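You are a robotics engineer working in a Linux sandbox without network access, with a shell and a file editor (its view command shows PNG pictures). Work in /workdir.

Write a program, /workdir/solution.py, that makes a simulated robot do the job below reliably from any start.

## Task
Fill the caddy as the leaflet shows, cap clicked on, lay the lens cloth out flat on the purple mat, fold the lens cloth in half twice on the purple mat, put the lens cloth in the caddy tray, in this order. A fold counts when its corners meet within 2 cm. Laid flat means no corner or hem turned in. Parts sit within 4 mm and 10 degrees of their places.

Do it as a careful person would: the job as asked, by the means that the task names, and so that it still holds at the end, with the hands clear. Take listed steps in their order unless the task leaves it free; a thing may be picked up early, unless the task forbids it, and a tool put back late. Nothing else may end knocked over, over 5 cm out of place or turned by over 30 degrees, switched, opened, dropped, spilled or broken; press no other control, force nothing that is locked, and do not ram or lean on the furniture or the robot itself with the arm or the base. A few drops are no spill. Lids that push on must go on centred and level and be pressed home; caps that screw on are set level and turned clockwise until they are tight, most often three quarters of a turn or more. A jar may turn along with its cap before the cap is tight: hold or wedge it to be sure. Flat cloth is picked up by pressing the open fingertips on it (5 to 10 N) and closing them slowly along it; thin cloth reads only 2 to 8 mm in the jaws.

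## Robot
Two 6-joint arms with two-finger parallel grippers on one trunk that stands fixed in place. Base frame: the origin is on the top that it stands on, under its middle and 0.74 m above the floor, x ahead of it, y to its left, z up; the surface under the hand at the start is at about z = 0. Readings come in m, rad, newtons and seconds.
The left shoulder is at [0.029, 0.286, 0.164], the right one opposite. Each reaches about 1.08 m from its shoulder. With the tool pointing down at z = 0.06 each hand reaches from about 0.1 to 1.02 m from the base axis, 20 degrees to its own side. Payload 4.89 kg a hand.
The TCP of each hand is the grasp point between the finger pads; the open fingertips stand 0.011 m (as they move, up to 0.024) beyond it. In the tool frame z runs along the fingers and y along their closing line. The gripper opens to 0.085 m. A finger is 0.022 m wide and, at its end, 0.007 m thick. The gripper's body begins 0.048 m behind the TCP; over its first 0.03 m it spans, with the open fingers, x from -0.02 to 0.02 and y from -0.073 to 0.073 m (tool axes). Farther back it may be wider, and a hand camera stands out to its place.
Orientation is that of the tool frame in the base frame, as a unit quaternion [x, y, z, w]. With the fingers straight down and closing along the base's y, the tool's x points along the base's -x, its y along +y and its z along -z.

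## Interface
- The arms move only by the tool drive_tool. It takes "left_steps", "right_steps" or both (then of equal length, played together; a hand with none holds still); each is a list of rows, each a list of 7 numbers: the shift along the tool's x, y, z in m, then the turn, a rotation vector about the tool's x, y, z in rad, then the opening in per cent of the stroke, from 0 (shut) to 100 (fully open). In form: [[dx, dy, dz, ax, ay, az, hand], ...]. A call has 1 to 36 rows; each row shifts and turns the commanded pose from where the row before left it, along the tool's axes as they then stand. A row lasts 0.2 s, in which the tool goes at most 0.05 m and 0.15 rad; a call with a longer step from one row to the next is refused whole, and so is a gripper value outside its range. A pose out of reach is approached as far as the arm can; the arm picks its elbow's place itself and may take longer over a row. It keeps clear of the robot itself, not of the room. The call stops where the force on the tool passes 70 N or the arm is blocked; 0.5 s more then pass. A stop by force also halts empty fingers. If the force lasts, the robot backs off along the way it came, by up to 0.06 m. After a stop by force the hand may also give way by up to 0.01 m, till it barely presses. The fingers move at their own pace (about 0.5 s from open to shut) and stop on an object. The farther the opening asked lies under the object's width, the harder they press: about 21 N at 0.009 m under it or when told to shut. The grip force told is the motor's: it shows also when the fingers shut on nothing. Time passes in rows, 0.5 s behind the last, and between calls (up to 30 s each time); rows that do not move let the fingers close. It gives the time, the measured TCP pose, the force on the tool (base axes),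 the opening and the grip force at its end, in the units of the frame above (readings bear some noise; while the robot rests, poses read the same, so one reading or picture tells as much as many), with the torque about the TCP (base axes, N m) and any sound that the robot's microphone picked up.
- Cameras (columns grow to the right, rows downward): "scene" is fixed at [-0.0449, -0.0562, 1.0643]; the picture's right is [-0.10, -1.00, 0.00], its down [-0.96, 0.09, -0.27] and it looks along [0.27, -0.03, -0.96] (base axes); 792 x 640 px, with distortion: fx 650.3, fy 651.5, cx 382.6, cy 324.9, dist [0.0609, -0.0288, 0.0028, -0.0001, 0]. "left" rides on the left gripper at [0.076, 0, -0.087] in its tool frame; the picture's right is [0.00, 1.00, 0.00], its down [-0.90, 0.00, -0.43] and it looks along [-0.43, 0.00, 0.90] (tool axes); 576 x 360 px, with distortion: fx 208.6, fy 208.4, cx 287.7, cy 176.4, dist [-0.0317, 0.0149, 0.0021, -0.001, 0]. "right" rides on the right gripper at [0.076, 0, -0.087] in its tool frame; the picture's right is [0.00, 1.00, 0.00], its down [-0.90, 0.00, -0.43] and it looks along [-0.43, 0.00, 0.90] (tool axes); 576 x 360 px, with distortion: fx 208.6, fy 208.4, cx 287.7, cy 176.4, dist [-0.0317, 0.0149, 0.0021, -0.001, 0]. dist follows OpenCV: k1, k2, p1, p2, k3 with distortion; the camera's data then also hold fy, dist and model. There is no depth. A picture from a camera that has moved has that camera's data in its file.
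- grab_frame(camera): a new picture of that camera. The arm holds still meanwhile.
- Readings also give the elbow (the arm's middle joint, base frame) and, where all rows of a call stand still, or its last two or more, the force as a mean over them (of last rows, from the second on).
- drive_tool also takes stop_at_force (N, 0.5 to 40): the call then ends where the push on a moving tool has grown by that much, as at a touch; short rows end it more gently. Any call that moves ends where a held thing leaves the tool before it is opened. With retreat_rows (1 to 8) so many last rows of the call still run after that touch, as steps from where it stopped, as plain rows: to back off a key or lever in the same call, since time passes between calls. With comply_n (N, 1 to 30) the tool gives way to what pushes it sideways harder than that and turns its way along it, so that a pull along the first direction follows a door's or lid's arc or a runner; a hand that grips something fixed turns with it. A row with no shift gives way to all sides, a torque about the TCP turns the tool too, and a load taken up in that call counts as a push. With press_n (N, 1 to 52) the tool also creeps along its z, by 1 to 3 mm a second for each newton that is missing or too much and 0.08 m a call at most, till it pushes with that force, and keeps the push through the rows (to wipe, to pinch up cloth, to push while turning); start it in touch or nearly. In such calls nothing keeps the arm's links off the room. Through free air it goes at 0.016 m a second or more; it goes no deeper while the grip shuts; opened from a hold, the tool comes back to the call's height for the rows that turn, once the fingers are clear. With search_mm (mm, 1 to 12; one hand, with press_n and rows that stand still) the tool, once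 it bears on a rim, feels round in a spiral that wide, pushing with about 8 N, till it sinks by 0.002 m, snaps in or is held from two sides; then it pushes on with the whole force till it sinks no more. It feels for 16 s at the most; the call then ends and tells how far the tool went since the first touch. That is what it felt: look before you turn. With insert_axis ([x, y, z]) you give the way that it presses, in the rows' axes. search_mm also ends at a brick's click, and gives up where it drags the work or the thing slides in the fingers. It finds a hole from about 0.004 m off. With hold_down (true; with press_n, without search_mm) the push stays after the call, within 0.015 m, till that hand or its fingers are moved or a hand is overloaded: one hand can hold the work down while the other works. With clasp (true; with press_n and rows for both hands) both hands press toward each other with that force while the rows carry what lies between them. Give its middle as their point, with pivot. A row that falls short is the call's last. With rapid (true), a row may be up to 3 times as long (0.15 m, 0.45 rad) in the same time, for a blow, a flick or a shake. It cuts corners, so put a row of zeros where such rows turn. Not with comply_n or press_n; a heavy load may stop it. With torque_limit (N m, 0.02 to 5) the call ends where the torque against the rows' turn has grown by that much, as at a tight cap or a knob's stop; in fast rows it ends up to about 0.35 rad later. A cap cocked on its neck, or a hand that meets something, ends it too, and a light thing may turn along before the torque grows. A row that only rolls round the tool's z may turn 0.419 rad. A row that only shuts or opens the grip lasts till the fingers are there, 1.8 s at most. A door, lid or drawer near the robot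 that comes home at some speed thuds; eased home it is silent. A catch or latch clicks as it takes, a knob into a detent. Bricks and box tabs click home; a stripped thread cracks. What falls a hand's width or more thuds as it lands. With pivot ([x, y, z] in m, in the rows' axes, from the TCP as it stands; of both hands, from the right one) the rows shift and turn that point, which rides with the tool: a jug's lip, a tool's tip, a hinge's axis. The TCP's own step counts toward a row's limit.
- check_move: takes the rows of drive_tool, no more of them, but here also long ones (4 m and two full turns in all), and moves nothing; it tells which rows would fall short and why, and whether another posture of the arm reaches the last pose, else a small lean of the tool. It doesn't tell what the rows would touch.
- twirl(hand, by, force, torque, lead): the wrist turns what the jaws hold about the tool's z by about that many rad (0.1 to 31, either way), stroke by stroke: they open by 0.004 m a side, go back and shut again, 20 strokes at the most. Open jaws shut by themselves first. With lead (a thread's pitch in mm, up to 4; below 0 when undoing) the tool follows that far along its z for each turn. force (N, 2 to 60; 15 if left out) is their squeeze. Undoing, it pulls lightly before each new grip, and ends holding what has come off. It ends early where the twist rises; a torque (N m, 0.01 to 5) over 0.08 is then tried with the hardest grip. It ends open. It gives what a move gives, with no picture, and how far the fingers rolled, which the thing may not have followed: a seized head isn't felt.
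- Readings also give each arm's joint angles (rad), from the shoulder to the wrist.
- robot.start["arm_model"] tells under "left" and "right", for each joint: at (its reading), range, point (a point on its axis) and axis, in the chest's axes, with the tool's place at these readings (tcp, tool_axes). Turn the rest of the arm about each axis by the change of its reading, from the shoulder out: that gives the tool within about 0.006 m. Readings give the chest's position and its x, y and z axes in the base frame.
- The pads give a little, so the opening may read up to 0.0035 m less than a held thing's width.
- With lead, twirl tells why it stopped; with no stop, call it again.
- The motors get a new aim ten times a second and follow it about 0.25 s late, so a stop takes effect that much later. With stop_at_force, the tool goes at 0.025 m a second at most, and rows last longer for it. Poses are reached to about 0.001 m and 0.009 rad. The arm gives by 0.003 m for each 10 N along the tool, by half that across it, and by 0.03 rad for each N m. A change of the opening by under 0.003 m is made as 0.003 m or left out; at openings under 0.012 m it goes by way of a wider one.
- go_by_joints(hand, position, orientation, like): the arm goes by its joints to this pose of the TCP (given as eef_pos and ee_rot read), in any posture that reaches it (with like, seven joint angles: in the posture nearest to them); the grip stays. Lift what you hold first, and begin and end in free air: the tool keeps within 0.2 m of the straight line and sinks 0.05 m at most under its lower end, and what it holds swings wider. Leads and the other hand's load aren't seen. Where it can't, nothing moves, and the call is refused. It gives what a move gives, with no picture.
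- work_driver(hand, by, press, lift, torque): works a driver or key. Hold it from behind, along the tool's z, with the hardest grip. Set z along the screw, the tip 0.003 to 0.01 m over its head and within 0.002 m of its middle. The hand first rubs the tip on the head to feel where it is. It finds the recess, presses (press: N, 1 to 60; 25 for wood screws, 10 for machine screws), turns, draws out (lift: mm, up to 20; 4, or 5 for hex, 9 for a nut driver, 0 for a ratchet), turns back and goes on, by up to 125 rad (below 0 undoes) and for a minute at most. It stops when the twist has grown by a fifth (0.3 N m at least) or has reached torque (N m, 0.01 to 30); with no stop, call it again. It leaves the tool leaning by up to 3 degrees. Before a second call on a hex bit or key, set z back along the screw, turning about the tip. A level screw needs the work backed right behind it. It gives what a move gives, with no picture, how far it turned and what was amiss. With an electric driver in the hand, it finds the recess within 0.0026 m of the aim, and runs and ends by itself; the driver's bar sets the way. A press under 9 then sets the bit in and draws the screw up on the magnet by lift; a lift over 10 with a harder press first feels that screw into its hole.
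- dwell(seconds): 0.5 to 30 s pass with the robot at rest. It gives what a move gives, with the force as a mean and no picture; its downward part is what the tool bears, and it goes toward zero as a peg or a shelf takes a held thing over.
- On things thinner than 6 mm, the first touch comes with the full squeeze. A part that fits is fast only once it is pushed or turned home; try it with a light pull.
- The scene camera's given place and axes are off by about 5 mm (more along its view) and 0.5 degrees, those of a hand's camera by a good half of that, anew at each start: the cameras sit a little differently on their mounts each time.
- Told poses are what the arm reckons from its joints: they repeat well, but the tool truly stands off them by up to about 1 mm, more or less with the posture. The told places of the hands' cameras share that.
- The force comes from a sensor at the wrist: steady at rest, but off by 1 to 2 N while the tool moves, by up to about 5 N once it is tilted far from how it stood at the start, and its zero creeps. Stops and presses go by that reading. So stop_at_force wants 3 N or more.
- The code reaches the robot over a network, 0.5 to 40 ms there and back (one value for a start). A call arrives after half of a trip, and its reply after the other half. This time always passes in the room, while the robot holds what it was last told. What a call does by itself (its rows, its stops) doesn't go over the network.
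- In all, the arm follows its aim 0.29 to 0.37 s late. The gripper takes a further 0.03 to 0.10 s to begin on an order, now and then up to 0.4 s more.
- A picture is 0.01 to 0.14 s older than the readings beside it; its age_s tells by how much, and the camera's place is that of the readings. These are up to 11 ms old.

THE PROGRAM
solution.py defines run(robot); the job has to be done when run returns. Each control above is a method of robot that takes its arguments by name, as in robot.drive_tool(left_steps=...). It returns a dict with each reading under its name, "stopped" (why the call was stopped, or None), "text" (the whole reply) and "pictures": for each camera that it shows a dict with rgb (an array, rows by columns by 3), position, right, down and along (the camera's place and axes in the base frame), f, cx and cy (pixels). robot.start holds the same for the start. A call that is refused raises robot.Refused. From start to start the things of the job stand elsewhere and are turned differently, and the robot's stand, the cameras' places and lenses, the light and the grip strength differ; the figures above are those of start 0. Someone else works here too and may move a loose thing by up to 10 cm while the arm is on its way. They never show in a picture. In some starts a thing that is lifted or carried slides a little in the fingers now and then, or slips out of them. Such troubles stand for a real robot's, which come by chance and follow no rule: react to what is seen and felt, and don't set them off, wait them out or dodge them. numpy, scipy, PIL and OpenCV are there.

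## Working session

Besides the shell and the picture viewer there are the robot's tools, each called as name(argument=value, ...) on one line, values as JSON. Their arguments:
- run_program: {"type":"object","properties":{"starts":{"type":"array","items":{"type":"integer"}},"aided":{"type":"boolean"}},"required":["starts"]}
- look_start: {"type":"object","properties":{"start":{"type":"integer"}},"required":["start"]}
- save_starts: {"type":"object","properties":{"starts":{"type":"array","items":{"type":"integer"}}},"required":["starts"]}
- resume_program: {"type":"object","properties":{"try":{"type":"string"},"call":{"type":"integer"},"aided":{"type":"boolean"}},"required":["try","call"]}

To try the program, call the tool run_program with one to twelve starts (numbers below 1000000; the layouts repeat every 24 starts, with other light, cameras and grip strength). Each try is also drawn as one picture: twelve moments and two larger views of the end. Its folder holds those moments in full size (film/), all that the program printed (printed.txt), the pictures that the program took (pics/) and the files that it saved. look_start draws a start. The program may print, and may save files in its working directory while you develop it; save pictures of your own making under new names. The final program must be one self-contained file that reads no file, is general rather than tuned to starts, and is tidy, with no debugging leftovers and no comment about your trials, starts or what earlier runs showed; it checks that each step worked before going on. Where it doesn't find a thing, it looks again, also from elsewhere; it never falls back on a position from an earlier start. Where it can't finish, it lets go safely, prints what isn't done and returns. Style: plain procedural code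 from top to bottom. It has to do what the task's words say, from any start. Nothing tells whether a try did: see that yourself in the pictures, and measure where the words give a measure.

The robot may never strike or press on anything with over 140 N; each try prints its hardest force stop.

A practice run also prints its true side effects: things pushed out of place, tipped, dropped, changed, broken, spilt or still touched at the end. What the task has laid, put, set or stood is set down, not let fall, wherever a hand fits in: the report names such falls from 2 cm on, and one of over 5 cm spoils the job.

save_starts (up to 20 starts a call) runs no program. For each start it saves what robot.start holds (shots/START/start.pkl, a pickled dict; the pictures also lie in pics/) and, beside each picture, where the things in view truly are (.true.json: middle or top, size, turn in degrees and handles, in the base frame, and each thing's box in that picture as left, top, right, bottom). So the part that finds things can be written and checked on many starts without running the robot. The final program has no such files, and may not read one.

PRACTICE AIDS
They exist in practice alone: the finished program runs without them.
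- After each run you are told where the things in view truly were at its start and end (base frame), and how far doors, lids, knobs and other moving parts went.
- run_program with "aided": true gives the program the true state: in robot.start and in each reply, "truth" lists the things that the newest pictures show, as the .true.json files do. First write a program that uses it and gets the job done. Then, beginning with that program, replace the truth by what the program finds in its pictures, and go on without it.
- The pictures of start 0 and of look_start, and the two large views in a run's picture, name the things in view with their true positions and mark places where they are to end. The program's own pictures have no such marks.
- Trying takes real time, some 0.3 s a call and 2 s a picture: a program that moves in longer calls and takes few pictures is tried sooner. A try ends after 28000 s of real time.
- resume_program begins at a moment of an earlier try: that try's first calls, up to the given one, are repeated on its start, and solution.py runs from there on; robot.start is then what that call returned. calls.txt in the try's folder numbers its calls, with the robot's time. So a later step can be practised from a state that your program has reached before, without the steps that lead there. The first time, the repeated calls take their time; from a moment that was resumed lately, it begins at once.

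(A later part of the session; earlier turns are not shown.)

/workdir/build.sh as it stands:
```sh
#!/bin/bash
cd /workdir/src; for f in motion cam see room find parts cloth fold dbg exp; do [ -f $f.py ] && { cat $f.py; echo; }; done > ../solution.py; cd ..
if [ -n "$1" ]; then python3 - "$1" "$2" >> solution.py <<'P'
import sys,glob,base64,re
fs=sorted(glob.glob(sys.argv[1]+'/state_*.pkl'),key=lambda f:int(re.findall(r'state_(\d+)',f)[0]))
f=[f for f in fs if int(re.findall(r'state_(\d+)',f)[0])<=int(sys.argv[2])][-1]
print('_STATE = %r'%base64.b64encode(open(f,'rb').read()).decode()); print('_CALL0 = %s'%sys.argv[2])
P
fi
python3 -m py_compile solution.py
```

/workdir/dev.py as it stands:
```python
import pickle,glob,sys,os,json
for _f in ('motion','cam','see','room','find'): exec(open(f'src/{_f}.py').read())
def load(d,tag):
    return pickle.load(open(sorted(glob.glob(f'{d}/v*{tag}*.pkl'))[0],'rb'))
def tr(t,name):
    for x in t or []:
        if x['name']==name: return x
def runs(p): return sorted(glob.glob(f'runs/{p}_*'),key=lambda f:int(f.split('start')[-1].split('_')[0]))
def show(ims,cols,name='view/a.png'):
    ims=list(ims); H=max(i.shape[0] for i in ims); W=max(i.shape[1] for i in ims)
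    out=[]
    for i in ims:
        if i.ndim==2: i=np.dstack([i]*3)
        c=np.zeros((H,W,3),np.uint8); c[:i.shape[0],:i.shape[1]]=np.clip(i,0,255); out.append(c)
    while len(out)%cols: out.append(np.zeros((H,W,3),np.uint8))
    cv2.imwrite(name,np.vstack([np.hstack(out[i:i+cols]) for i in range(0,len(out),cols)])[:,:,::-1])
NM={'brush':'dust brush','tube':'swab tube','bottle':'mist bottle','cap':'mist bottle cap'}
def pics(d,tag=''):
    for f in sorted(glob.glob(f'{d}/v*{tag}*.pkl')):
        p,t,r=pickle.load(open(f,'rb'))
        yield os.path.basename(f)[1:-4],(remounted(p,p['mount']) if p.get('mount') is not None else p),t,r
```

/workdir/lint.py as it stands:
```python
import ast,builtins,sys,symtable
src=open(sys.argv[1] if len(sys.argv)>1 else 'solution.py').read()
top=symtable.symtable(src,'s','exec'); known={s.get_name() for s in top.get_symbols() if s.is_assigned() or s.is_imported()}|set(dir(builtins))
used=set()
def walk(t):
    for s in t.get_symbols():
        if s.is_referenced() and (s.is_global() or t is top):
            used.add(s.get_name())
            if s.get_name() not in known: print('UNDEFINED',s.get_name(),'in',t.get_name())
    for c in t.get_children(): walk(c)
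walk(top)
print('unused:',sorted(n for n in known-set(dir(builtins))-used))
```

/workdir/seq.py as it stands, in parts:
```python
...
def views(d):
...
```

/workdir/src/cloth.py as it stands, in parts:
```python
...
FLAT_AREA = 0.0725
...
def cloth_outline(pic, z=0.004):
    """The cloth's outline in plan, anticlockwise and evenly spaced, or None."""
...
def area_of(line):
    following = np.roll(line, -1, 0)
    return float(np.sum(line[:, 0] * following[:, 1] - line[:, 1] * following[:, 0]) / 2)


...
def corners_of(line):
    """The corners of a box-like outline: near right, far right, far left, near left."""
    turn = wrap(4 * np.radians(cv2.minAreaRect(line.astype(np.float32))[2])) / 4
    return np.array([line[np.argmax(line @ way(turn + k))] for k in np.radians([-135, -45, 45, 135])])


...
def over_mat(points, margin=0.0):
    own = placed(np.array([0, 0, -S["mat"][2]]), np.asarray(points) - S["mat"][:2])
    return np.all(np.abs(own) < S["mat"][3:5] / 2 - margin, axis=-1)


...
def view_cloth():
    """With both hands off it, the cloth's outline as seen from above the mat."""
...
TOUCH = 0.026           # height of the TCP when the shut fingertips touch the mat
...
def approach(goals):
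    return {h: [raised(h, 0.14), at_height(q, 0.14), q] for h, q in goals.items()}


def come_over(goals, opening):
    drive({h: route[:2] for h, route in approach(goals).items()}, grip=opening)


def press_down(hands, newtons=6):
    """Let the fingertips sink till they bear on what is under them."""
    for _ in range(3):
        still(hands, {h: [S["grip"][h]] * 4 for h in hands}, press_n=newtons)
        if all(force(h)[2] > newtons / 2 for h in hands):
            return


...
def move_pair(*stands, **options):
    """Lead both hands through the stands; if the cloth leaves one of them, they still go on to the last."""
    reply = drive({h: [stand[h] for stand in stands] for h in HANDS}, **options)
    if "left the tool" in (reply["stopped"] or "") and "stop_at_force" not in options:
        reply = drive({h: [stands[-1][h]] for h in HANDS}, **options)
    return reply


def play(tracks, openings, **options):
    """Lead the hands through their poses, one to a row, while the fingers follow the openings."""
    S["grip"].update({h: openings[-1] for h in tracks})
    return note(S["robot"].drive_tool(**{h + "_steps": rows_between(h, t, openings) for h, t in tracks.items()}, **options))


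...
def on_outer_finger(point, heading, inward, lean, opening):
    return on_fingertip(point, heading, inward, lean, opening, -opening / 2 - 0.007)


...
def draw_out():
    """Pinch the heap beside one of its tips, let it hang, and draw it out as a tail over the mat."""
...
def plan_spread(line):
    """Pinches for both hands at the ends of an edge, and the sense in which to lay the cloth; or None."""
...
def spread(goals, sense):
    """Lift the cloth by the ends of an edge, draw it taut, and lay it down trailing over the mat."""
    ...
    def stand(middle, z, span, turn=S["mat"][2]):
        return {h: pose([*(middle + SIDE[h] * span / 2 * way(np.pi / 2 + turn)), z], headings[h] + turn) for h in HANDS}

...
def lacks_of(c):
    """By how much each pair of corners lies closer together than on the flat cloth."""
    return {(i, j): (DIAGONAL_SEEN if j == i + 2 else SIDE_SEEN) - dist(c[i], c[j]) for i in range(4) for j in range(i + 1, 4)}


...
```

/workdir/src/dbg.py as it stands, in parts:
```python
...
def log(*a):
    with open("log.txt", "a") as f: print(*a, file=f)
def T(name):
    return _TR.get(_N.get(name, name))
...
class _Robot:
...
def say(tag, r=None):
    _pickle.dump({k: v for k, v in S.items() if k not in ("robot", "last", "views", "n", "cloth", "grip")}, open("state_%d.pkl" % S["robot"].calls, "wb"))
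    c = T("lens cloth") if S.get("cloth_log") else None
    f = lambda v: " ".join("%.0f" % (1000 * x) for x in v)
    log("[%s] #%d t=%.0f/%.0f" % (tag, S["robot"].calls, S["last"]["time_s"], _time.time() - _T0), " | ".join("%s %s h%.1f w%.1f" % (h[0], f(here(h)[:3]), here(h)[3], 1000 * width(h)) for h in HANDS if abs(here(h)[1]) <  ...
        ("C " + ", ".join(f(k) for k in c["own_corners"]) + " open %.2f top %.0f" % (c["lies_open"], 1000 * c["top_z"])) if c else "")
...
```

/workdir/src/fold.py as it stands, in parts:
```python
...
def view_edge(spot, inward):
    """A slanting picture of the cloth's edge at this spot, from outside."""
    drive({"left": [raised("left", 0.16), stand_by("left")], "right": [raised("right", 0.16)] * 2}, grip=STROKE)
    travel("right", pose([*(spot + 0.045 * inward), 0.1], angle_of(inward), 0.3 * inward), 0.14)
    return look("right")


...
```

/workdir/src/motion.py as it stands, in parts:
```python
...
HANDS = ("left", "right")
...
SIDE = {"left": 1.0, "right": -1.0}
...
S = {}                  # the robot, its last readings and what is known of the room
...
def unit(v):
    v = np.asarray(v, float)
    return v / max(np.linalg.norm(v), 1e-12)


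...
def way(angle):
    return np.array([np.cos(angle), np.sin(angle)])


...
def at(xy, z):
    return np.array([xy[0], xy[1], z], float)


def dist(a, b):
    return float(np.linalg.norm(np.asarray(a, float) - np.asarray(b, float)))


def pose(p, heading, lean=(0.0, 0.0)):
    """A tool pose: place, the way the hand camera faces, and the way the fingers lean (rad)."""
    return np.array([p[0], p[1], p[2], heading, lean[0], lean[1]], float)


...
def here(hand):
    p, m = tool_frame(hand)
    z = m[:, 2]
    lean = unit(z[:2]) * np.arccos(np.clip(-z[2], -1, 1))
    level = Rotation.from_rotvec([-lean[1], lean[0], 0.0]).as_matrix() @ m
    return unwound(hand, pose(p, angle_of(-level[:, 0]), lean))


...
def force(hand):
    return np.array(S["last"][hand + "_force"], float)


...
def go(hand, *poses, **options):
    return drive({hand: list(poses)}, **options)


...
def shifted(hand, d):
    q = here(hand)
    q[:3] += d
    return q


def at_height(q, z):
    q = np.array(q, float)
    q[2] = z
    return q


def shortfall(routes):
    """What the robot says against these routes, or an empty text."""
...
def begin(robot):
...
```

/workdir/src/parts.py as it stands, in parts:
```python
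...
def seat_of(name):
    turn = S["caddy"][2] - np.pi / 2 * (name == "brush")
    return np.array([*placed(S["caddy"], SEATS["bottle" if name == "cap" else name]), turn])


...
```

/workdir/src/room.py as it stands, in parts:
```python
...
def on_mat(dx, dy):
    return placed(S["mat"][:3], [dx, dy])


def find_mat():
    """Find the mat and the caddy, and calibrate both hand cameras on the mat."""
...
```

```bash
cd /workdir && cat src/motion.py; which gcc cc g++ clang tcc; python3 -c "import numba" ; python3 -c "import mujoco"
```

```text
from itertools import product

import cv2
import numpy as np
from scipy import ndimage
from scipy.optimize import least_squares
from scipy.spatial.transform import Rotation

HANDS = ("left", "right")
OTHER = {"left": "right", "right": "left"}
SIDE = {"left": 1.0, "right": -1.0}
STROKE = 0.085
ARM_OFFSET = 0.134      # the tool stands this far beside the plane of the arm
ROLL_RANGE = 2.98
DOWN = np.diag([-1.0, 1.0, -1.0])
UP = np.array([0.0, 0.0, 1.0])

S = {}                  # the robot, its last readings and what is known of the room


class Trouble(Exception):
    """A step could not be done."""


# ---------------------------------------------------------------- geometry

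def unit(v):
    v = np.asarray(v, float)
    return v / max(np.linalg.norm(v), 1e-12)


def wrap(a):
    return (a + np.pi) % (2 * np.pi) - np.pi


def way(angle):
    return np.array([np.cos(angle), np.sin(angle)])


def angle_of(v):
    return float(np.arctan2(v[1], v[0]))


def across(v):
    return np.array([-v[1], v[0]])


def at(xy, z):
    return np.array([xy[0], xy[1], z], float)


def dist(a, b):
    return float(np.linalg.norm(np.asarray(a, float) - np.asarray(b, float)))


def pose(p, heading, lean=(0.0, 0.0)):
    """A tool pose: place, the way the hand camera faces, and the way the fingers lean (rad)."""
    return np.array([p[0], p[1], p[2], heading, lean[0], lean[1]], float)


def axes_of(q):
    tilt = Rotation.from_rotvec([q[5], -q[4], 0.0])
    return (tilt * Rotation.from_rotvec([0.0, 0.0, q[3]])).as_matrix() @ DOWN


def arm_bearing(hand, p):
    d = np.asarray(p[:2]) - S["base"][hand]
    return angle_of(d) + SIDE[hand] * np.arcsin(min(1.0, ARM_OFFSET / np.linalg.norm(d)))


def unwound(hand, q):
    """The same pose, its heading within the half turn either side of the arm's bearing."""
    q = np.array(q, float)
    bearing = arm_bearing(hand, q[:3] - 0.242 * axes_of(q)[:, 2])
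    q[3] = bearing + wrap(q[3] - bearing)
    return q


def roll_of(hand, q):
    return wrap(q[3] - arm_bearing(hand, q[:3] - 0.242 * axes_of(q)[:, 2]))


# ---------------------------------------------------------------- readings and moves

def note(reply):
    S["last"] = {**S.get("last", {}), **reply}
    S["snapped"] = S.get("snapped", False) or "snap" in reply["text"].partition("heard:")[2]
    return reply


def tool_frame(hand):
    r = S["last"]
    return np.array(r[hand + "_eef_pos"]), Rotation.from_quat(r[hand + "_ee_rot"]).as_matrix()


def here(hand):
    p, m = tool_frame(hand)
    z = m[:, 2]
    lean = unit(z[:2]) * np.arccos(np.clip(-z[2], -1, 1))
    level = Rotation.from_rotvec([-lean[1], lean[0], 0.0]).as_matrix() @ m
    return unwound(hand, pose(p, angle_of(-level[:, 0]), lean))


def width(hand):
    return S["last"][hand + "_gripper_width"]


def force(hand):
    return np.array(S["last"][hand + "_force"], float)


def rows_between(hand, poses, openings):
    p, m = tool_frame(hand)
    rows = []
    for q, opening in zip(poses, openings):
        n = axes_of(q)
        turn = Rotation.from_matrix(m.T @ n).as_rotvec()
        grip = float(np.clip(100 * opening / STROKE, 0, 100))
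        rows.append([float(v) for v in (*(m.T @ (q[:3] - p)), *turn, grip)])
        p, m = q[:3], n
    return rows


def leg_rows(a, b, step):
    turn = np.hypot(b[3] - a[3], dist(a[4:], b[4:]))
    return max(1, int(np.ceil(max(dist(a[:3], b[:3]) / step, turn / min(0.14, step * 6)))))


def drive(routes, step=0.045, grip=None, hold=0, **options):
    """Lead the hands along their lists of poses, leg by leg together, and then stand for some rows."""
    tracks = {h: [here(h)] for h in routes}
    for leg in zip(*routes.values()):
        goals = {h: unwound(h, q) for h, q in zip(routes, leg)}
        n = max(leg_rows(tracks[h][-1], goals[h], step) for h in routes)
        for h in routes:
            tracks[h] += list(np.linspace(tracks[h][-1], goals[h], n + 1)[1:])
    tracks = {h: t[1:] + [t[-1]] * hold for h, t in tracks.items()}
    for h in routes:
        if grip is not None:
            S["grip"][h] = grip[h] if isinstance(grip, dict) else grip
    total = len(next(iter(tracks.values())))
    reply = None
    for i in range(0, total, 36):
        steps = {h + "_steps": rows_between(h, t[i:i + 36], [S["grip"][h]] * 36) for h, t in tracks.items()}
        reply = note(S["robot"].drive_tool(**steps, **options))
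        if reply["stopped"]:
            break
    return reply


def go(hand, *poses, **options):
    return drive({hand: list(poses)}, **options)


def still(hands, openings, **options):
    """Rows that stand still while the fingers follow the openings."""
    steps = {}
    for h in hands:
        own = openings[h] if isinstance(openings, dict) else openings
        steps[h + "_steps"] = [[0.0] * 6 + [float(np.clip(100 * o / STROKE, 0, 100))] for o in own]
        S["grip"][h] = own[-1]
    return note(S["robot"].drive_tool(**steps, **options))


def shifted(hand, d):
    q = here(hand)
    q[:3] += d
    return q


def at_height(q, z):
    q = np.array(q, float)
    q[2] = z
    return q


def shortfall(routes):
    """What the robot says against these routes, or an empty text."""
    steps = {}
    for h, poses in routes.items():
        track = [here(h)]
        for q in poses:
            track += list(np.linspace(track[-1], unwound(h, q), 1 + min(3, 36 // len(poses)))[1:])
        steps[h + "_steps"] = rows_between(h, track[1:], [S["grip"][h]] * 36)
    text = S["robot"].check_move(**steps)["text"]
    return text if "fall short" in text else ""


def begin(robot):
    S.clear()
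    S["robot"] = robot
    note(robot.start)
    S["base"] = {h: np.array([0.06, 0.42 * SIDE[h]]) for h in HANDS}
    S["mount"] = {h: np.zeros(6) for h in HANDS}
    S["gain"], S["parts"], S["feet"], S["done"] = {}, {}, {}, []
    S["grip"] = {h: STROKE if width(h) > 0.08 else (0.0 if width(h) < 0.012 else width(h)) for h in HANDS}

def detour(hand, a, b):
    """Poses from a to b that pass in front of the pole and round the arm's own base."""
    a, b = unwound(hand, a), unwound(hand, b)
    for middle, radius in ((S["base"][hand], 0.3), (np.zeros(2), 0.12)):
        run = b[:2] - a[:2]
        t = (middle - a[:2]) @ run / max(run @ run, 1e-9)
        if 0.1 < t < 0.9 and dist(a[:2] + t * run, middle) < radius - 0.01 and np.linalg.norm(run) > 0.1:
            bearings = [angle_of(q[:2] - middle) for q in (a, b)]
            via = (a + b) / 2
            via[:2] = middle + way(np.mean(bearings)) * max(radius + 0.04, np.mean([dist(q[:2], middle) for q in (a, b)]))
            via[3] += wrap((roll_of(hand, a) + roll_of(hand, b)) / 2 - roll_of(hand, via))
            return detour(hand, a, via) + detour(hand, via, b)
    return [b]


def route_to(hand, goal, height):
    """Up to the height, across, and down to the goal."""
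    start = here(hand)
    first, last = at_height(start, max(start[2], height)), at_height(goal, max(goal[2], height))
    if dist(start[:2], goal[:2]) < 0.01:
        return [last, goal] if abs(wrap(start[3] - goal[3])) > 0.1 else [goal]
    return [first] * bool(first[2] > start[2] + 0.01) + detour(hand, first, last) + [goal] * bool(last[2] > goal[2])


def travel(hand, goal, height=0.15, **options):
    return go(hand, *route_to(hand, goal, height), **options)


def park(hand):
    """Swing the arm out to its own side, as far as there is room, to leave the table to the other one."""
    goal = pose([-0.1, 0.92 * SIDE[hand], 0.42], 2.1 * SIDE[hand])
    if "mat" not in S or SIDE[hand] * (goal[1] - S["mat"][1]) > 1.05:
        goal = pose([0.48, 0.45 * SIDE[hand], 0.42], 0.2 * SIDE[hand])
    if dist(here(hand)[:3], goal[:3]) > 0.02:
        travel(hand, goal, 0.3, step=0.049)


def in_reach(hand, xy):
    base = S["base"][hand]
    run = np.asarray(xy[:2]) - base
    past_pole = np.clip(-base @ run / (run @ run), 0, 1)
    return (0.29 < np.linalg.norm(run) < 0.87 and dist(xy[:2], S["base"][OTHER[hand]]) > 0.15
            and np.linalg.norm(base + past_pole * run) > 0.045)

which: no gcc in (/usr/local/sbin:/usr/local/bin:/usr/sbin:/usr/bin:/sbin:/bin)
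which: no cc in (/usr/local/sbin:/usr/local/bin:/usr/sbin:/usr/bin:/sbin:/bin)
which: no g++ in (/usr/local/sbin:/usr/local/bin:/usr/sbin:/usr/bin:/sbin:/bin)
which: no clang in (/usr/local/sbin:/usr/local/bin:/usr/sbin:/usr/bin:/sbin:/bin)
which: no tcc in (/usr/local/sbin:/usr/local/bin:/usr/sbin:/usr/bin:/sbin:/bin)
Traceback (most recent call last):
  File "<string>", line 1, in <module>
    import numba
ModuleNotFoundError: No module named 'numba'
```

```bash
cd /workdir && cat runs/026_start13/log.txt | cut -c1-200; grep -n "def spread" -A48 runs/021_start13/solution.py | cut -c1-200; grep -n "def smooth" -A22 runs/030_start13/solution.py | cut -c1-200; grep -E "view|ROW" runs/030_start13/log.txt | sed -e 's/|.*C /C /' | cut -c1-160
```

```text
N 3 step 0.004 lean 0.0 0.0 z 27.6 | hand 12.1 cloth 2.1 ft -0.8 fn 1.8 | hand -11.5 cloth -7.8 ft 2.6 fn 2.4
N 6 step 0.004 lean 0.0 0.0 z 27.4 | hand 12.4 cloth 0.7 ft -4.9 fn 20.4 | hand -9.8 cloth -9.9 ft 5.2 fn 6.0
  #153 t=288 STOP stopped in row 2 (right hand): the force on the tool passed its limit at 70 N (the readings are from after the stop); the commanded pose is now the measured one []
N 6 step 0.012 lean 0.0 0.0 z 27.3 | hand 10.0 cloth 0.0 ft 0.2 fn 2.4 | hand -11.0 cloth -7.1 ft 4.9 fn 5.2
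  #158 t=293 STOP stopped in row 4 (right hand): the force on the tool passed its limit at 70 N (the readings are from after the stop); the commanded pose is now the measured one []
  #159 t=294 STOP stopped in row 4 (right hand): the force on the tool passed its limit at 70 N (the readings are from after the stop); the commanded pose is now the measured one []
  #160 t=295 STOP stopped in row 4 (right hand): the force on the tool passed its limit at 70 N (the readings are from after the stop); the commanded pose is now the measured one []
  #161 t=296 STOP stopped in row 3 (right hand): the force on the tool passed its limit at 70 N (the readings are from after the stop); the commanded pose is now the measured one []
N 12 step 0.004 lean 0.0 0.0 z 29.2 | hand 2.4 cloth -0.7 ft 0.3 fn 2.7 | hand -8.8 cloth -6.4 ft 7.6 fn 10.4
N 6 step 0.001 lean 0.0 0.0 z 27.3 | hand 11.4 cloth 1.4 ft -1.0 fn -0.5 | hand -9.3 cloth -4.2 ft 5.2 fn 6.7
N 6 step 0.004 lean 0.3 0.0 z 29.5 | hand 12.2 cloth 12.0 ft -2.5 fn 2.5 | hand -8.6 cloth -6.4 ft 7.2 fn 11.5
N 6 step 0.004 lean -0.3 0.0 z 29.2 | hand 8.4 cloth 7.0 ft -8.5 fn 10.2 | hand -7.7 cloth -6.3 ft 2.7 fn 4.9
N 6 step 0.004 lean 0.0 0.3 z 26.9 | hand 12.0 cloth 0.7 ft -2.9 fn 2.0 | hand -11.5 cloth -7.0 ft 3.7 fn 10.4
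N 6 step 0.004 lean 0.0 -0.3 z 27.3 | hand 10.1 cloth 9.2 ft -5.0 fn 6.3 | hand -8.8 cloth -7.8 ft 3.6 fn 6.4
N 2 step 0.004 lean 0.0 0.0 z 27.6 | hand 12.0 cloth 10.6 ft -2.0 fn 1.1 | hand -11.2 cloth -9.9 ft 1.8 fn 2.9
[end] #203 t=355/158 l 462 389 300 h-1.6 w85.3 | r 370 9 361 h0.0 w85.3  C 238 136 3, 233 -137 3, 507 -137 3, 513 132 3 open 0.99 top 12
1145:def spread(goals, openings, sense, neat):
1146-    """Lift the cloth by two corners, draw it taut, and lay it down trailing over the mat."""
1147-    drive({h: [at_height(here(h), 0.2), at_height(q, 0.14)] for h, (q, _) in goals.items()}, grip=openings)
1148-    if not pinch(goals, openings):
1149-        return release(HANDS)
1150-    middle, span, turn = pair_now()
1151-    S["hold"] = {h: here(h)[3] - turn for h in HANDS}
1152-    start = on_mat(-0.16 * sense, 0.03)
1153-    over = (middle + on_mat(0.0, 0.03)) / 2
1154-    move_pair(pair_at(over, 0.2, span, turn * 0.8), pair_at((over + start) / 2, 0.33, span - 0.005, turn * 0.4),
1155-              pair_at(start, 0.33, span - 0.01, 0.0), hold=2)
1156-    say("taut", move_pair(pair_at(start, 0.33, 0.4, 0.0), step=0.004, stop_at_force=3.0))
1157-    span = pair_now()[1] - 0.007
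1158-    log("span %.3f" % span, force("left"), force("right"))
1159-    if all(has_cloth(h) for h in HANDS):
1160-        move_pair(pair_at(start, 0.33, span, 0.0))
1161-    else:
1162-        span = 0.24
1163-    y = max(0.005, span / 2 - (0.125 if np.sin(S["hold"]["right"]) < 0 else 0.1))
1164-    how = VARIANTS[S["variant"]][4] if neat else "plain"
1165-    end = {"back": 0.122}.get(how, 0.13)
1166-    move_pair(pair_at(on_mat(-0.16 * sense, 0.02), 0.28, span, 0.0), pair_at(on_mat(0.08 * sense, y), 0.075, span, 0.0),
1167-              pair_at(on_mat(0.13 * sense, y), 0.06, span, 0.0), pair_at(on_mat(end * sense, y), TOUCH + 0.004, span, 0.0), step=0.025)
1168-    say("laid")
1169-    if how in ("reverse", "apart"):
1170-        still(HANDS, [0.0] * 2, press_n=4)
1171-        still(HANDS, [0.03] * 2, press_n=4)
1172-        if how == "apart":
1173-            drive({h: [shifted(h, [0, SIDE[h] * 0.025, 0])] for h in HANDS}, step=0.006, press_n=4)
1174-    release(HANDS)
1175-    S["trail"] = np.array([-sense, 0.0])
1176-
1177-
1178-def lay_flat():
1179-    S["cloth_log"] = True
1180-    fetch_heap()
1181-    S["trail"], S["variant"], tested, last = np.array([0.0, 1.0]), int(1e4 * abs(S["mat"][2]) * 7) % 6, 0, None
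1182-    for _ in range(9):
1183-        line = view_cloth()
1184-        say("view"); log("area %.4f" % area_of(line))
1185-        if last is not None:
1186-            c = np.array(T("lens cloth")["own_corners"])[:, :2]
1187-            log("RESULT v%d" % last, "open %.2f" % T("lens cloth")["lies_open"], "area %.3f" % (area_of(line) / 0.0729), np.round(1000 * np.linalg.norm(c - np.roll(c, 1, 0), axis=1)), "top", T("l
1188-        if tested == 5:
1189-            break
1190-        tips, last = {tip[0]: tip[1] for tip in tips_of(line)}, None
1191-        for cost, i, j, bulge in edge_options(line)[:5]:
1192-            neat = bulge < 0.012 and dist(line[i], line[j]) > 0.245 and all(1.25 < tips[k] < 1.9 for k in (i, j))
1193-            plan = plan_pair(line, i, j, neat)
1259:def smooth(line):
1260-    """Draw the corners outward, the far ones and then the near ones."""
1261-    c = corners_of(line)
1262-    middle = c.mean(0)
1263-    ahead, left = unit(c[1] + c[2] - 2 * middle), unit(c[2] + c[3] - 2 * middle)
1264-    for sense, pair in ((1, {"right": c[1], "left": c[2]}), (-1, {"right": c[0], "left": c[3]})):
1265-        spots = {h: pose([*(p - 0.02 * sense * ahead - 0.018 * SIDE[h] * left), TOUCH + 0.001], angle_of(-left)) for h, p in pair.items()}
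1266-        draw_along(spots, {h: 0.008 * sense * ahead + 0.018 * SIDE[h] * left for h in HANDS})
1267-        say("drawn")
1268-
1269-
1270-def fold_pinches(line):
1271-    c = corners_of(line)
1272-    ends = dict(zip(("right", "left"), crossing(line, (c[0] + c[1]) / 2, (c[2] + c[3]) / 2)))
1273-    u = unit(ends["left"] - ends["right"])
1274-    return {h: pose([*(ends[h] - SIDE[h] * 0.011 * u), TOUCH], angle_of(-u)) for h in HANDS}
1275-
1276-import time as _time, pickle as _pickle
1277-_T0 = _time.time()
1278-_N = {'brush': 'dust brush', 'tube': 'swab tube', 'bottle': 'mist bottle', 'cap': 'mist bottle cap'}
1279-_TR = {}
1280-def log(*a):
1281-    with open("log.txt", "a") as f: print(*a, file=f)
[view] #147 t=286/99 l 463 389 300 h-1.6 w85.3 C 251 157 4, 250 -118 3, 525 -122 3, 528 149 3 open 1.00 top 9
ROW 0.036 right near 15 far 15 off -0.4 | left near 15 far 16 off 0.1
[view] #171 t=327/261 l 462 388 301 h-1.6 w85.3 C 263 157 3, 264 -119 3, 511 -123 3, 514 153 3 open 0.91 top 25
ROW 0.036 right near 15 far 15 off -0.6 | left near 18 far 15 off 1.6
[view] #196 t=370/459 l 462 388 300 h-1.6 w85.3 C 279 158 3, 282 -118 3, 505 -107 3, 486 158 3 open 0.78 top 25
ROW 0.04 right near 17 far 5 off -0.5 | left near 24 far -2 off 0.9
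[view] #224 t=420/726 l 464 388 299 h-1.6 w84.8 C 324 179 5, 285 -83 3, 504 -108 3, 500 159 3 open 0.69 top 20
ROW 0.045 right near 14 far 14 off -0.7 | left near 27 far -0 off 0.2
[view] #248 t=460/907 l 461 388 300 h-1.6 w85.3 C 345 182 3, 298 -89 3, 491 -115 3, 502 159 3 open 0.65 top 23
ROW 0.04 right near 17 far 3 off -0.1 | left near 6 far -0 off -0.8
[view] #272 t=504/1124 l 461 388 300 h-1.6 w85.3 C 345 180 3, 314 -93 3, 489 -116 3, 503 159 3 open 0.62 top 27
ROW 0.033 right near 4 far 1 off -0.7 | left near 19 far -0 off -0.5
```

```bash
cd /workdir && cat > /tmp/t8.py <<'E'
exec(open('dev.py').read())
import re, collections
exec(open('src/cloth.py').read())
exec(open('seq.py').read().split("if __name__")[0])
res=collections.defaultdict(list)
for d in runs(sys.argv[1]):
    S['mat']=pickle.load(open(sorted(glob.glob(d+'/state_*.pkl'))[-1],'rb'))['mat']
    names=[]; cur=''; sense=0; span=0
    for l in open(d+'/log.txt'):
        if l.startswith('plan'): sense=int(l.split()[2])
        if l.startswith('VARIANT'): cur=l.split()[1]; neat=l.split()[2]; span=0
        elif l.startswith('[taut]'):
            m=re.findall(r'[lr] (-?\d+) (-?\d+)',l); span=abs(int(m[0][1])-int(m[1][1]))
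        elif l.startswith('[drawn]'): cur='STRETCH'
        elif l.startswith('[view]'): names.append((cur,sense,span)); cur='out'
    for (nm,sense,span),(a,k,n,p,t) in zip(names,views(d)):
        c=tr(t,'lens cloth')
        if c['lies_open']<0.7 or nm in('out',''): continue
        line=cloth_outline(p); K=np.array(c['own_corners']); K=K[np.argsort(-sense*K[:,0])]
        o=[-1000*cv2.pointPolygonTest(line.astype(np.float32),(float(x),float(y)),True) for x,y,z in K]
        res[nm].append((c['lies_open'],span,1000*dist(K[0,:2],K[1,:2]),*o[:2],1000*K[0,2],1000*K[1,2]))
for nm,r in res.items():
    r=np.array(r); print(nm,len(r),'open %.2f'%r[:,0].mean())
    if nm!='STRETCH':
        for x in r[np.argsort(r[:,1])]: print('   open %.2f span %3.0f cornerdist %3.0f  out %3.0f %3.0f  z %2.0f %2.0f'%tuple(x))
E
python3 /tmp/t8.py 035
```

```text
flat6 18 open 0.89
   open 0.88 span 177 cornerdist 227  out   4   2  z  5  3
   open 0.88 span 183 cornerdist 255  out   7   7  z  3  5
   open 0.82 span 184 cornerdist 232  out   8   6  z  3  3
   open 0.83 span 185 cornerdist 262  out   5   7  z  3  3
   open 0.93 span 186 cornerdist 246  out   7   5  z  3  6
   open 0.88 span 186 cornerdist 230  out   5   6  z  8  3
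   open 0.85 span 188 cornerdist 263  out   6   2  z  3 14
   open 0.85 span 191 cornerdist 250  out   5   5  z  4  6
   open 0.93 span 198 cornerdist 262  out   5   4  z  4  7
   open 0.88 span 198 cornerdist 257  out   4   5  z  6  3
   open 0.91 span 199 cornerdist 242  out   4   7  z  6  3
   open 0.90 span 199 cornerdist 249  out   6   9  z  7  3
   open 0.90 span 199 cornerdist 243  out   6   7  z  3  3
   open 0.91 span 200 cornerdist 256  out   5   8  z  3  3
   open 0.88 span 200 cornerdist 258  out   6   5  z  3  4
   open 0.87 span 204 cornerdist 229  out  -1  -6  z  3  3
   open 0.92 span 227 cornerdist 217  out   8   7  z  3  8
   open 0.91 span 227 cornerdist 242  out   5   5  z  3 14
tilt6 19 open 0.83
   open 0.74 span 142 cornerdist 176  out   8 -27  z  3  6
   open 0.76 span 157 cornerdist 135  out   7 -13  z  4  3
   open 0.72 span 158 cornerdist 224  out   5  -6  z 11  3
   open 0.82 span 169 cornerdist 158  out   2  -9  z  3  3
   open 0.79 span 170 cornerdist 190  out  -1   4  z  3  3
   open 0.76 span 173 cornerdist 179  out   7  -2  z  7  3
   open 0.89 span 183 cornerdist 219  out   6  -4  z  3  3
   open 0.82 span 184 cornerdist 249  out   6   3  z  3 10
   open 0.89 span 184 cornerdist 247  out   2   7  z 14  3
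   open 0.87 span 185 cornerdist 254  out   8   7  z  4  3
   open 0.80 span 185 cornerdist 185  out   7   2  z  3 12
   open 0.76 span 189 cornerdist 170  out   5 -16  z  3  5
   open 0.91 span 197 cornerdist 251  out   5   7  z  3  3
   open 0.91 span 198 cornerdist 221  out   2   6  z  3  3
   open 0.90 span 199 cornerdist 258  out   5   5  z  3  3
   open 0.88 span 199 cornerdist 252  out   8   4  z  3  3
   open 0.75 span 200 cornerdist 224  out   6   8  z  3  4
   open 0.91 span 202 cornerdist 259  out   7   5  z  4  3
   open 0.91 span 219 cornerdist 242  out   1   7  z 27  3
tilt9 22 open 0.84
   open 0.75 span 157 cornerdist 167  out   3   5  z  9  3
   open 0.80 span 170 cornerdist 169  out   7 -17  z  3  3
   open 0.80 span 172 cornerdist 231  out   5   6  z  3  3
   open 0.81 span 183 cornerdist 238  out   5   3  z  3  8
   open 0.81 span 185 cornerdist 194  out   7   7  z  8  3
   open 0.77 span 185 cornerdist 234  out   7   4  z  3  3
   open 0.92 span 186 cornerdist 249  out   2   8  z 13  3
   open 0.88 span 188 cornerdist 251  out   5   7  z  5  7
   open 0.84 span 192 cornerdist 215  out  -2   5  z  3  3
   open 0.80 span 197 cornerdist 240  out   6   3  z  3  8
   open 0.90 span 198 cornerdist 251  out   6   6  z  4  6
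   open 0.88 span 198 cornerdist 212  out   9   4  z  3  6
   open 0.83 span 199 cornerdist 255  out   5   6  z  5  4
   open 0.89 span 199 cornerdist 252  out   5   5  z  4  3
   open 0.90 span 199 cornerdist 220  out   8   3  z  3  8
   open 0.89 span 199 cornerdist 227  out   6  -0  z  3  3
   open 0.78 span 199 cornerdist 225  out   6   1  z  3  3
   open 0.86 span 199 cornerdist 187  out   2  10  z  3  4
   open 0.90 span 199 cornerdist 212  out   6  -4  z  8  5
   open 0.92 span 200 cornerdist 236  out   4   5  z  3  3
   open 0.86 span 201 cornerdist 225  out  -0   7  z 16  3
   open 0.79 span 202 cornerdist 245  out   0  -0  z  3  5
plain 14 open 0.84
   open 0.81 span 170 cornerdist 179  out   6  -4  z  5  3
   open 0.84 span 175 cornerdist 203  out  -5   4  z  3  3
   open 0.78 span 183 cornerdist 191  out   8   4  z  3  9
   open 0.86 span 185 cornerdist 215  out   8   4  z  4  5
   open 0.76 span 185 cornerdist 185  out  10  -6  z  4  3
   open 0.84 span 187 cornerdist 198  out  10   7  z  4  3
   open 0.86 span 198 cornerdist 206  out   4   7  z  3  3
   open 0.85 span 199 cornerdist 181  out  10   9  z  5  4
   open 0.88 span 199 cornerdist 194  out   7   9  z  3  4
   open 0.89 span 200 cornerdist 220  out   8   6  z  3  3
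   open 0.83 span 200 cornerdist 183  out   7   5  z  3  3
   open 0.88 span 207 cornerdist 201  out   9   5  z  3  3
   open 0.82 span 214 cornerdist 198  out   3   8  z 23  3
   open 0.87 span 217 cornerdist 218  out   3   7  z  8  3
STRETCH 31 open 0.91
tilt4near 13 open 0.86
   open 0.80 span 147 cornerdist 205  out   6   2  z  4  3
   open 0.84 span 157 cornerdist 226  out   4   6  z  3 13
   open 0.86 span 160 cornerdist 194  out   8  -9  z  3  3
   open 0.70 span 170 cornerdist 187  out   6  -3  z  3  4
   open 0.87 span 185 cornerdist 259  out   7   1  z  5 14
   open 0.89 span 195 cornerdist 254  out   8   3  z  4  9
   open 0.76 span 198 cornerdist 193  out  -1  11  z  3  4
   open 0.88 span 198 cornerdist 236  out   8   9  z  3  3
   open 0.94 span 198 cornerdist 261  out   8   6  z  3  3
   open 0.86 span 198 cornerdist 228  out   8   6  z  3  6
   open 0.90 span 199 cornerdist 259  out   5   6  z  3  7
   open 0.95 span 200 cornerdist 264  out   5   6  z  4  3
   open 0.93 span 201 cornerdist 271  out   7   5  z  3  3
```

```bash
cd /workdir && for s in 3 7 8 22; do grep -B2 -A1 "70 N" runs/035_start$s/log.txt | cut -c1-150; n=$(grep -o "#[0-9]* t=[0-9]* STOP.*70 N" runs/035_start$s/log.txt | grep -o "#[0-9]*" | tr -d '#'); sed -n "$((n-1)),$((n+2))p" runs/035_start$s/calls.txt | cut -c1-200; echo; done; grep -h "^\[laid\]\|^\[stroked\]\|^\[drawn\]" runs/035_start3/log.txt | cut -c1-100 | head -12
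```

```text
plan 2.1 -1
VARIANT tilt9 True
  #114 t=197 STOP stopped in row 1 (right hand): the force on the tool passed its limit at 70 N (the readings are from after the stop); the commanded 
[pinch] #115 t=198/911 l 257 38 48 h-3.2 w2.6 | r 255 -173 47 h3.2 w0.0  C 508 -212 3, 514 52 3, 247 46 10, 244 -195 11 open 0.89 top 34
113 195.3 s drive_tool
114 196.6 s drive_tool
115 197.6 s drive_tool
116 198.6 s drive_tool

plan 3.0 -1
VARIANT tilt4near True
  #191 t=344 STOP stopped in row 1 (left hand): the force on the tool passed its limit at 70 N (the readings are from after the stop); the commanded p
[pinch] #192 t=345/1584 l 292 154 47 h-0.2 w3.9 | r 265 -51 47 h3.1 w5.5  C 503 -107 3, 255 -54 6, 286 160 6, 522 137 3 open 0.80 top 34
190 343.0 s drive_tool
191 344.3 s drive_tool
192 345.3 s drive_tool
193 348.6 s drive_tool

plan 1.4 -1
VARIANT plain True
  #160 t=300 STOP stopped in row 1 (left hand): the force on the tool passed its limit at 70 N (the readings are from after the stop); the commanded p
[pinch] #161 t=301/1355 l 255 122 47 h-3.2 w4.0 | r 254 -83 47 h3.2 w3.1  C 516 -110 14, 246 -84 7, 247 127 7, 514 152 4 open 0.88 top 33
159 298.9 s drive_tool
160 300.1 s drive_tool
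161 301.2 s drive_tool
162 304.6 s drive_tool

VARIANT tilt9 True
[pinch] #78 t=142/768 l 205 73 47 h-3.2 w2.8 | r 207 -121 47 h3.3 w0.0  C 188 -148 3, 460 -147 3, 464 100 3, 196 94 3 open 0.87 top 34
  #81 t=146 STOP stopped in row 1 (right hand): the force on the tool passed its limit at 70 N (the readings are from after the stop); the commanded p
[pinch] #82 t=147/790 l 205 73 47 h-3.2 w2.8 | r 208 -121 47 h3.3 w2.0  C 185 -134 24, 460 -147 3, 464 100 3, 195 93 3 open 0.86 top 34
80 144.8 s drive_tool
81 145.9 s drive_tool
82 147.0 s drive_tool
83 150.2 s drive_tool

[laid] #46 t=82/427 l 256 -6 31 h-3.4 w2.3 | r 255 -147 30 h-2.3 w2.3  C 235 -181 6, 503 -208 3, 501
[stroked] #50 t=87/458 l 256 20 24 h-3.4 w52.8 | r 255 -173 22 h-2.3 w53.5  C 243 -211 8, 503 -208 3
[laid] #66 t=119/611 l 508 5 35 h0.1 w2.3 | r 505 -158 30 h-0.1 w2.3  C 250 -221 3, 514 -174 3, 514 
[stroked] #70 t=123/642 l 505 31 24 h0.1 w53.1 | r 505 -184 23 h-0.1 w52.8  C 250 -221 3, 514 -197 3
[drawn] #79 t=137/686 l 264 25 73 h-2.3 w39.9 | r 494 -180 72 h0.8 w39.9  C 251 -221 3, 519 -203 3, 
[laid] #94 t=163/815 l 506 4 29 h0.0 w2.3 | r 506 -156 28 h0.1 w2.3  C 515 -168 3, 511 18 3, 252 72 
[stroked] #98 t=168/845 l 505 33 20 h0.0 w54.8 | r 505 -184 20 h0.1 w54.8  C 516 -199 3, 512 50 2, 2
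[drawn] #107 t=182/877 l 497 27 73 h-0.0 w39.9 | r 497 -180 73 h0.0 w39.9  C 510 -211 3, 514 53 3, 2
[laid] #126 t=217/995 l 257 2 33 h-3.2 w4.0 | r 255 -158 30 h3.3 w2.3  C 505 -221 3, 516 55 3, 248 1
[stroked] #130 t=222/1018 l 256 31 20 h-3.2 w55.1 | r 255 -185 20 h3.3 w54.8  C 506 -221 3, 516 55 3
[laid] #146 t=254/1145 l 506 4 33 h0.1 w3.6 | r 508 -155 36 h-0.1 w2.3  C 517 -168 3, 516 18 3, 247 
[drawn] #158 t=276/1209 l 503 38 71 h-0.0 w40.3 | r 498 -187 71 h-0.0 w39.9  C 525 -167 3, 516 27 3,
```

```bash
cd /workdir
cat > src/exp.py <<'E'
RNG = np.random.default_rng(0)
VARS = [("a", 0.03, 0.0, 0.0), ("b", 0.02, 0.012, 0.0), ("c", 0.03, 0.018, 0.015)]
MODES = [("p2", 2, 0.0), ("p5", 5, 0.0), ("d1", 0, 0.001), ("d25", 0, 0.0025)]
CONFS = [("two", 0.0, 0.0), ("one", 0.15, 0.0), ("edge", 0.0, 0.25), ("point", 0.15, 0.25)]


def lay_variant(stand, start, span, sense, y):
    name, closer, apart, forward = VARS[S["variant"]]
    end = on_mat(0.11 * sense, y)
    move_pair(stand(start, 0.28, span), stand(on_mat(0.06 * sense, y), 0.075, span), stand(end, 0.055, span), step=0.025)
    move_pair(stand(end, 0.047, span), stand(end, TOUCH + 0.003, span - closer), step=0.008)
    say("laid")
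    press_down(HANDS, 3)
    openings = [0.012] * 2 + list(np.arange(0.016, 0.057, 0.004))
    tracks = {}
    for h in HANDS:
        q, inward = here(h), -SIDE[h] * way(S["mat"][2] + np.pi / 2)
        out = [0.012, 0.013] + list(np.linspace(0.018, 0.062, len(openings) - 2))
        tracks[h] = [on_outer_finger(at(q[:2] - o * inward, q[2] - 0.024), q[3], inward, 0.0, w) for o, w in zip(out, openings)]
        if apart:
            tracks[h] += [tracks[h][-1] + np.array([*(t * (forward * sense * way(S["mat"][2]) - apart * inward)), 0, 0, 0, 0]) for t in (0.25, 0.5, 0.75, 1)]
    openings += [openings[-1]] * 4 * bool(apart)
    play(tracks, [openings[0]] + openings[:-1], press_n=6)
    say("stroked")
    move_pair({h: shifted(h, [0, 0, 0.008]) for h in HANDS}, {h: shifted(h, [0, 0, 0.05]) for h in HANDS})


def drag(line, sense):
    c, turn = corners_of(line), S["mat"][2]
    ahead, left = sense * way(turn), way(turn + np.pi / 2)
    lead = dict(zip(("right", "left"), c[[1, 2]] if sense > 0 else c[[0, 3]]))
    mode, newtons, depth = MODES[RNG.integers(4)]
    step = (0.004, 0.01)[RNG.integers(2)]
    goals, shifts, names = {}, {}, {}
    for h in HANDS:
        names[h], tilt, lean = CONFS[RNG.integers(4)]
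        outward = SIDE[h] * left
        spot = lead[h] - 0.018 * ahead - (0.02 if lean else 0.014) * outward
        q = on_outer_finger(at(spot, 0.004), turn - np.pi / 2, -ahead, tilt, 0.03)
        if lean:
            q[4:] += lean * outward
            q[:2] += outward * (0.011 * np.cos(lean) - 0.023 * np.sin(lean)); q[2] += 0.002
        goals[h] = q
        shifts[h] = on_mat(sense * 0.153, 0.015 + SIDE[h] * 0.139) - lead[h]
    if shortfall(approach(goals)) or max(np.linalg.norm(s) for s in shifts.values()) > 0.11:
        return False
    come_over(goals, 0.03)
    move_pair({h: at_height(q, q[2] + 0.003) for h, q in goals.items()})
    press_down(HANDS, newtons or 3)
    K0 = np.array(T("lens cloth")["own_corners"])[:, :2]; p0 = {h: here(h) for h in HANDS}; f0 = {h: force(h)[2] for h in HANDS}
    if newtons:
        move_pair({h: shifted(h, [*shifts[h], 0.0]) for h in HANDS}, step=step, press_n=newtons)
    else:
        move_pair({h: shifted(h, [0, 0, -depth]) for h in HANDS}, {h: shifted(h, [*shifts[h], -depth]) for h in HANDS}, step=step)
    p1 = {h: here(h) for h in HANDS}; f1 = {h: force(h) for h in HANDS}
    K1 = np.array(T("lens cloth")["own_corners"])[:, :2]
    move_pair({h: shifted(h, [0, 0, 0.008]) for h in HANDS}, {h: shifted(h, [0, 0, 0.05]) for h in HANDS})
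    K2 = np.array(T("lens cloth")["own_corners"])[:, :2]
    for h in HANDS:
        k = np.argmin(np.linalg.norm(K0 - lead[h], axis=1)); u = unit(shifts[h])
        log("DRAG", mode, names[h], step, h, sense, "hand %.1f cloth %.1f after %.1f f0 %.1f fn %.1f ft %.1f dz %.1f off %.1f area %.3f" % (
            1000 * (p1[h] - p0[h])[:2] @ u, 1000 * (K1 - K0)[k] @ u, 1000 * (K2 - K0)[k] @ u, f0[h], f1[h][2], -f1[h][:2] @ u, 1000 * (p1[h] - p0[h])[2], 1000 * dist(K0[k], lead[h]), area_of(line) / FLAT_AREA))
    say("drawn")
    S["trail"] = -ahead
    return True


def run(robot):
    global RNG
    begin(_Robot(robot))
    S["missed"] = []
    try:
        find_mat()
        RNG = np.random.default_rng(int(1e7 * abs(S["mat"][2])))
        S["parts"] = {n: seat_of(n) for n in ("bottle", "tube")}; S["cloth_log"] = True
        S["variant"] = RNG.integers(3)
        draw_out()
        line = view_cloth()
        while S["last"]["time_s"] < 470:
            plan = plan_spread(line) if line is not None and over_mat(line).mean() > 0.5 else None
            if plan is None:
                draw_out(); line = view_cloth(); continue
            log("VARIANT", VARS[S["variant"]][0], area_of(line) > 0.75 * FLAT_AREA)
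            spread(*plan)
            line = view_cloth()
            if line is None or area_of(line) < 0.8 * FLAT_AREA: continue
            sense = plan[1]
            for k in range(4):
                if S["last"]["time_s"] > 500 or not drag(line, sense): break
                line = view_cloth(); sense = -sense
                if area_of(line) < 0.8 * FLAT_AREA: break
            if area_of(line) > 0.96 * FLAT_AREA and max(lacks_of(corners_of(line)).values()) < 0.013:
                c = corners_of(line)
                S["tag"] = "far"; view_edge((c[1] + c[2]) / 2, way(S["mat"][2] + np.pi))
                S["tag"] = "near"; view_edge((c[0] + c[3]) / 2, way(S["mat"][2]))
                go("right", pose([*S["mat"][:2], 0.16], 0.0))
            S["variant"] = (S["variant"] + 1) % len(VARS)
    except Trouble as e:
        log("TROUBLE", e); print("TROUBLE", e)
    say("end")
E
./build.sh && python3 lint.py
```

```text
UNDEFINED _STATE in restore
UNDEFINED _CALL0 in restore
unused: ['UP', 'fill_caddy', 'first_fold', 'into_tray', 'lay_flat', 'on_level', 'restore', 'run', 'second_fold', 'set_strip', 'spread_of']
```

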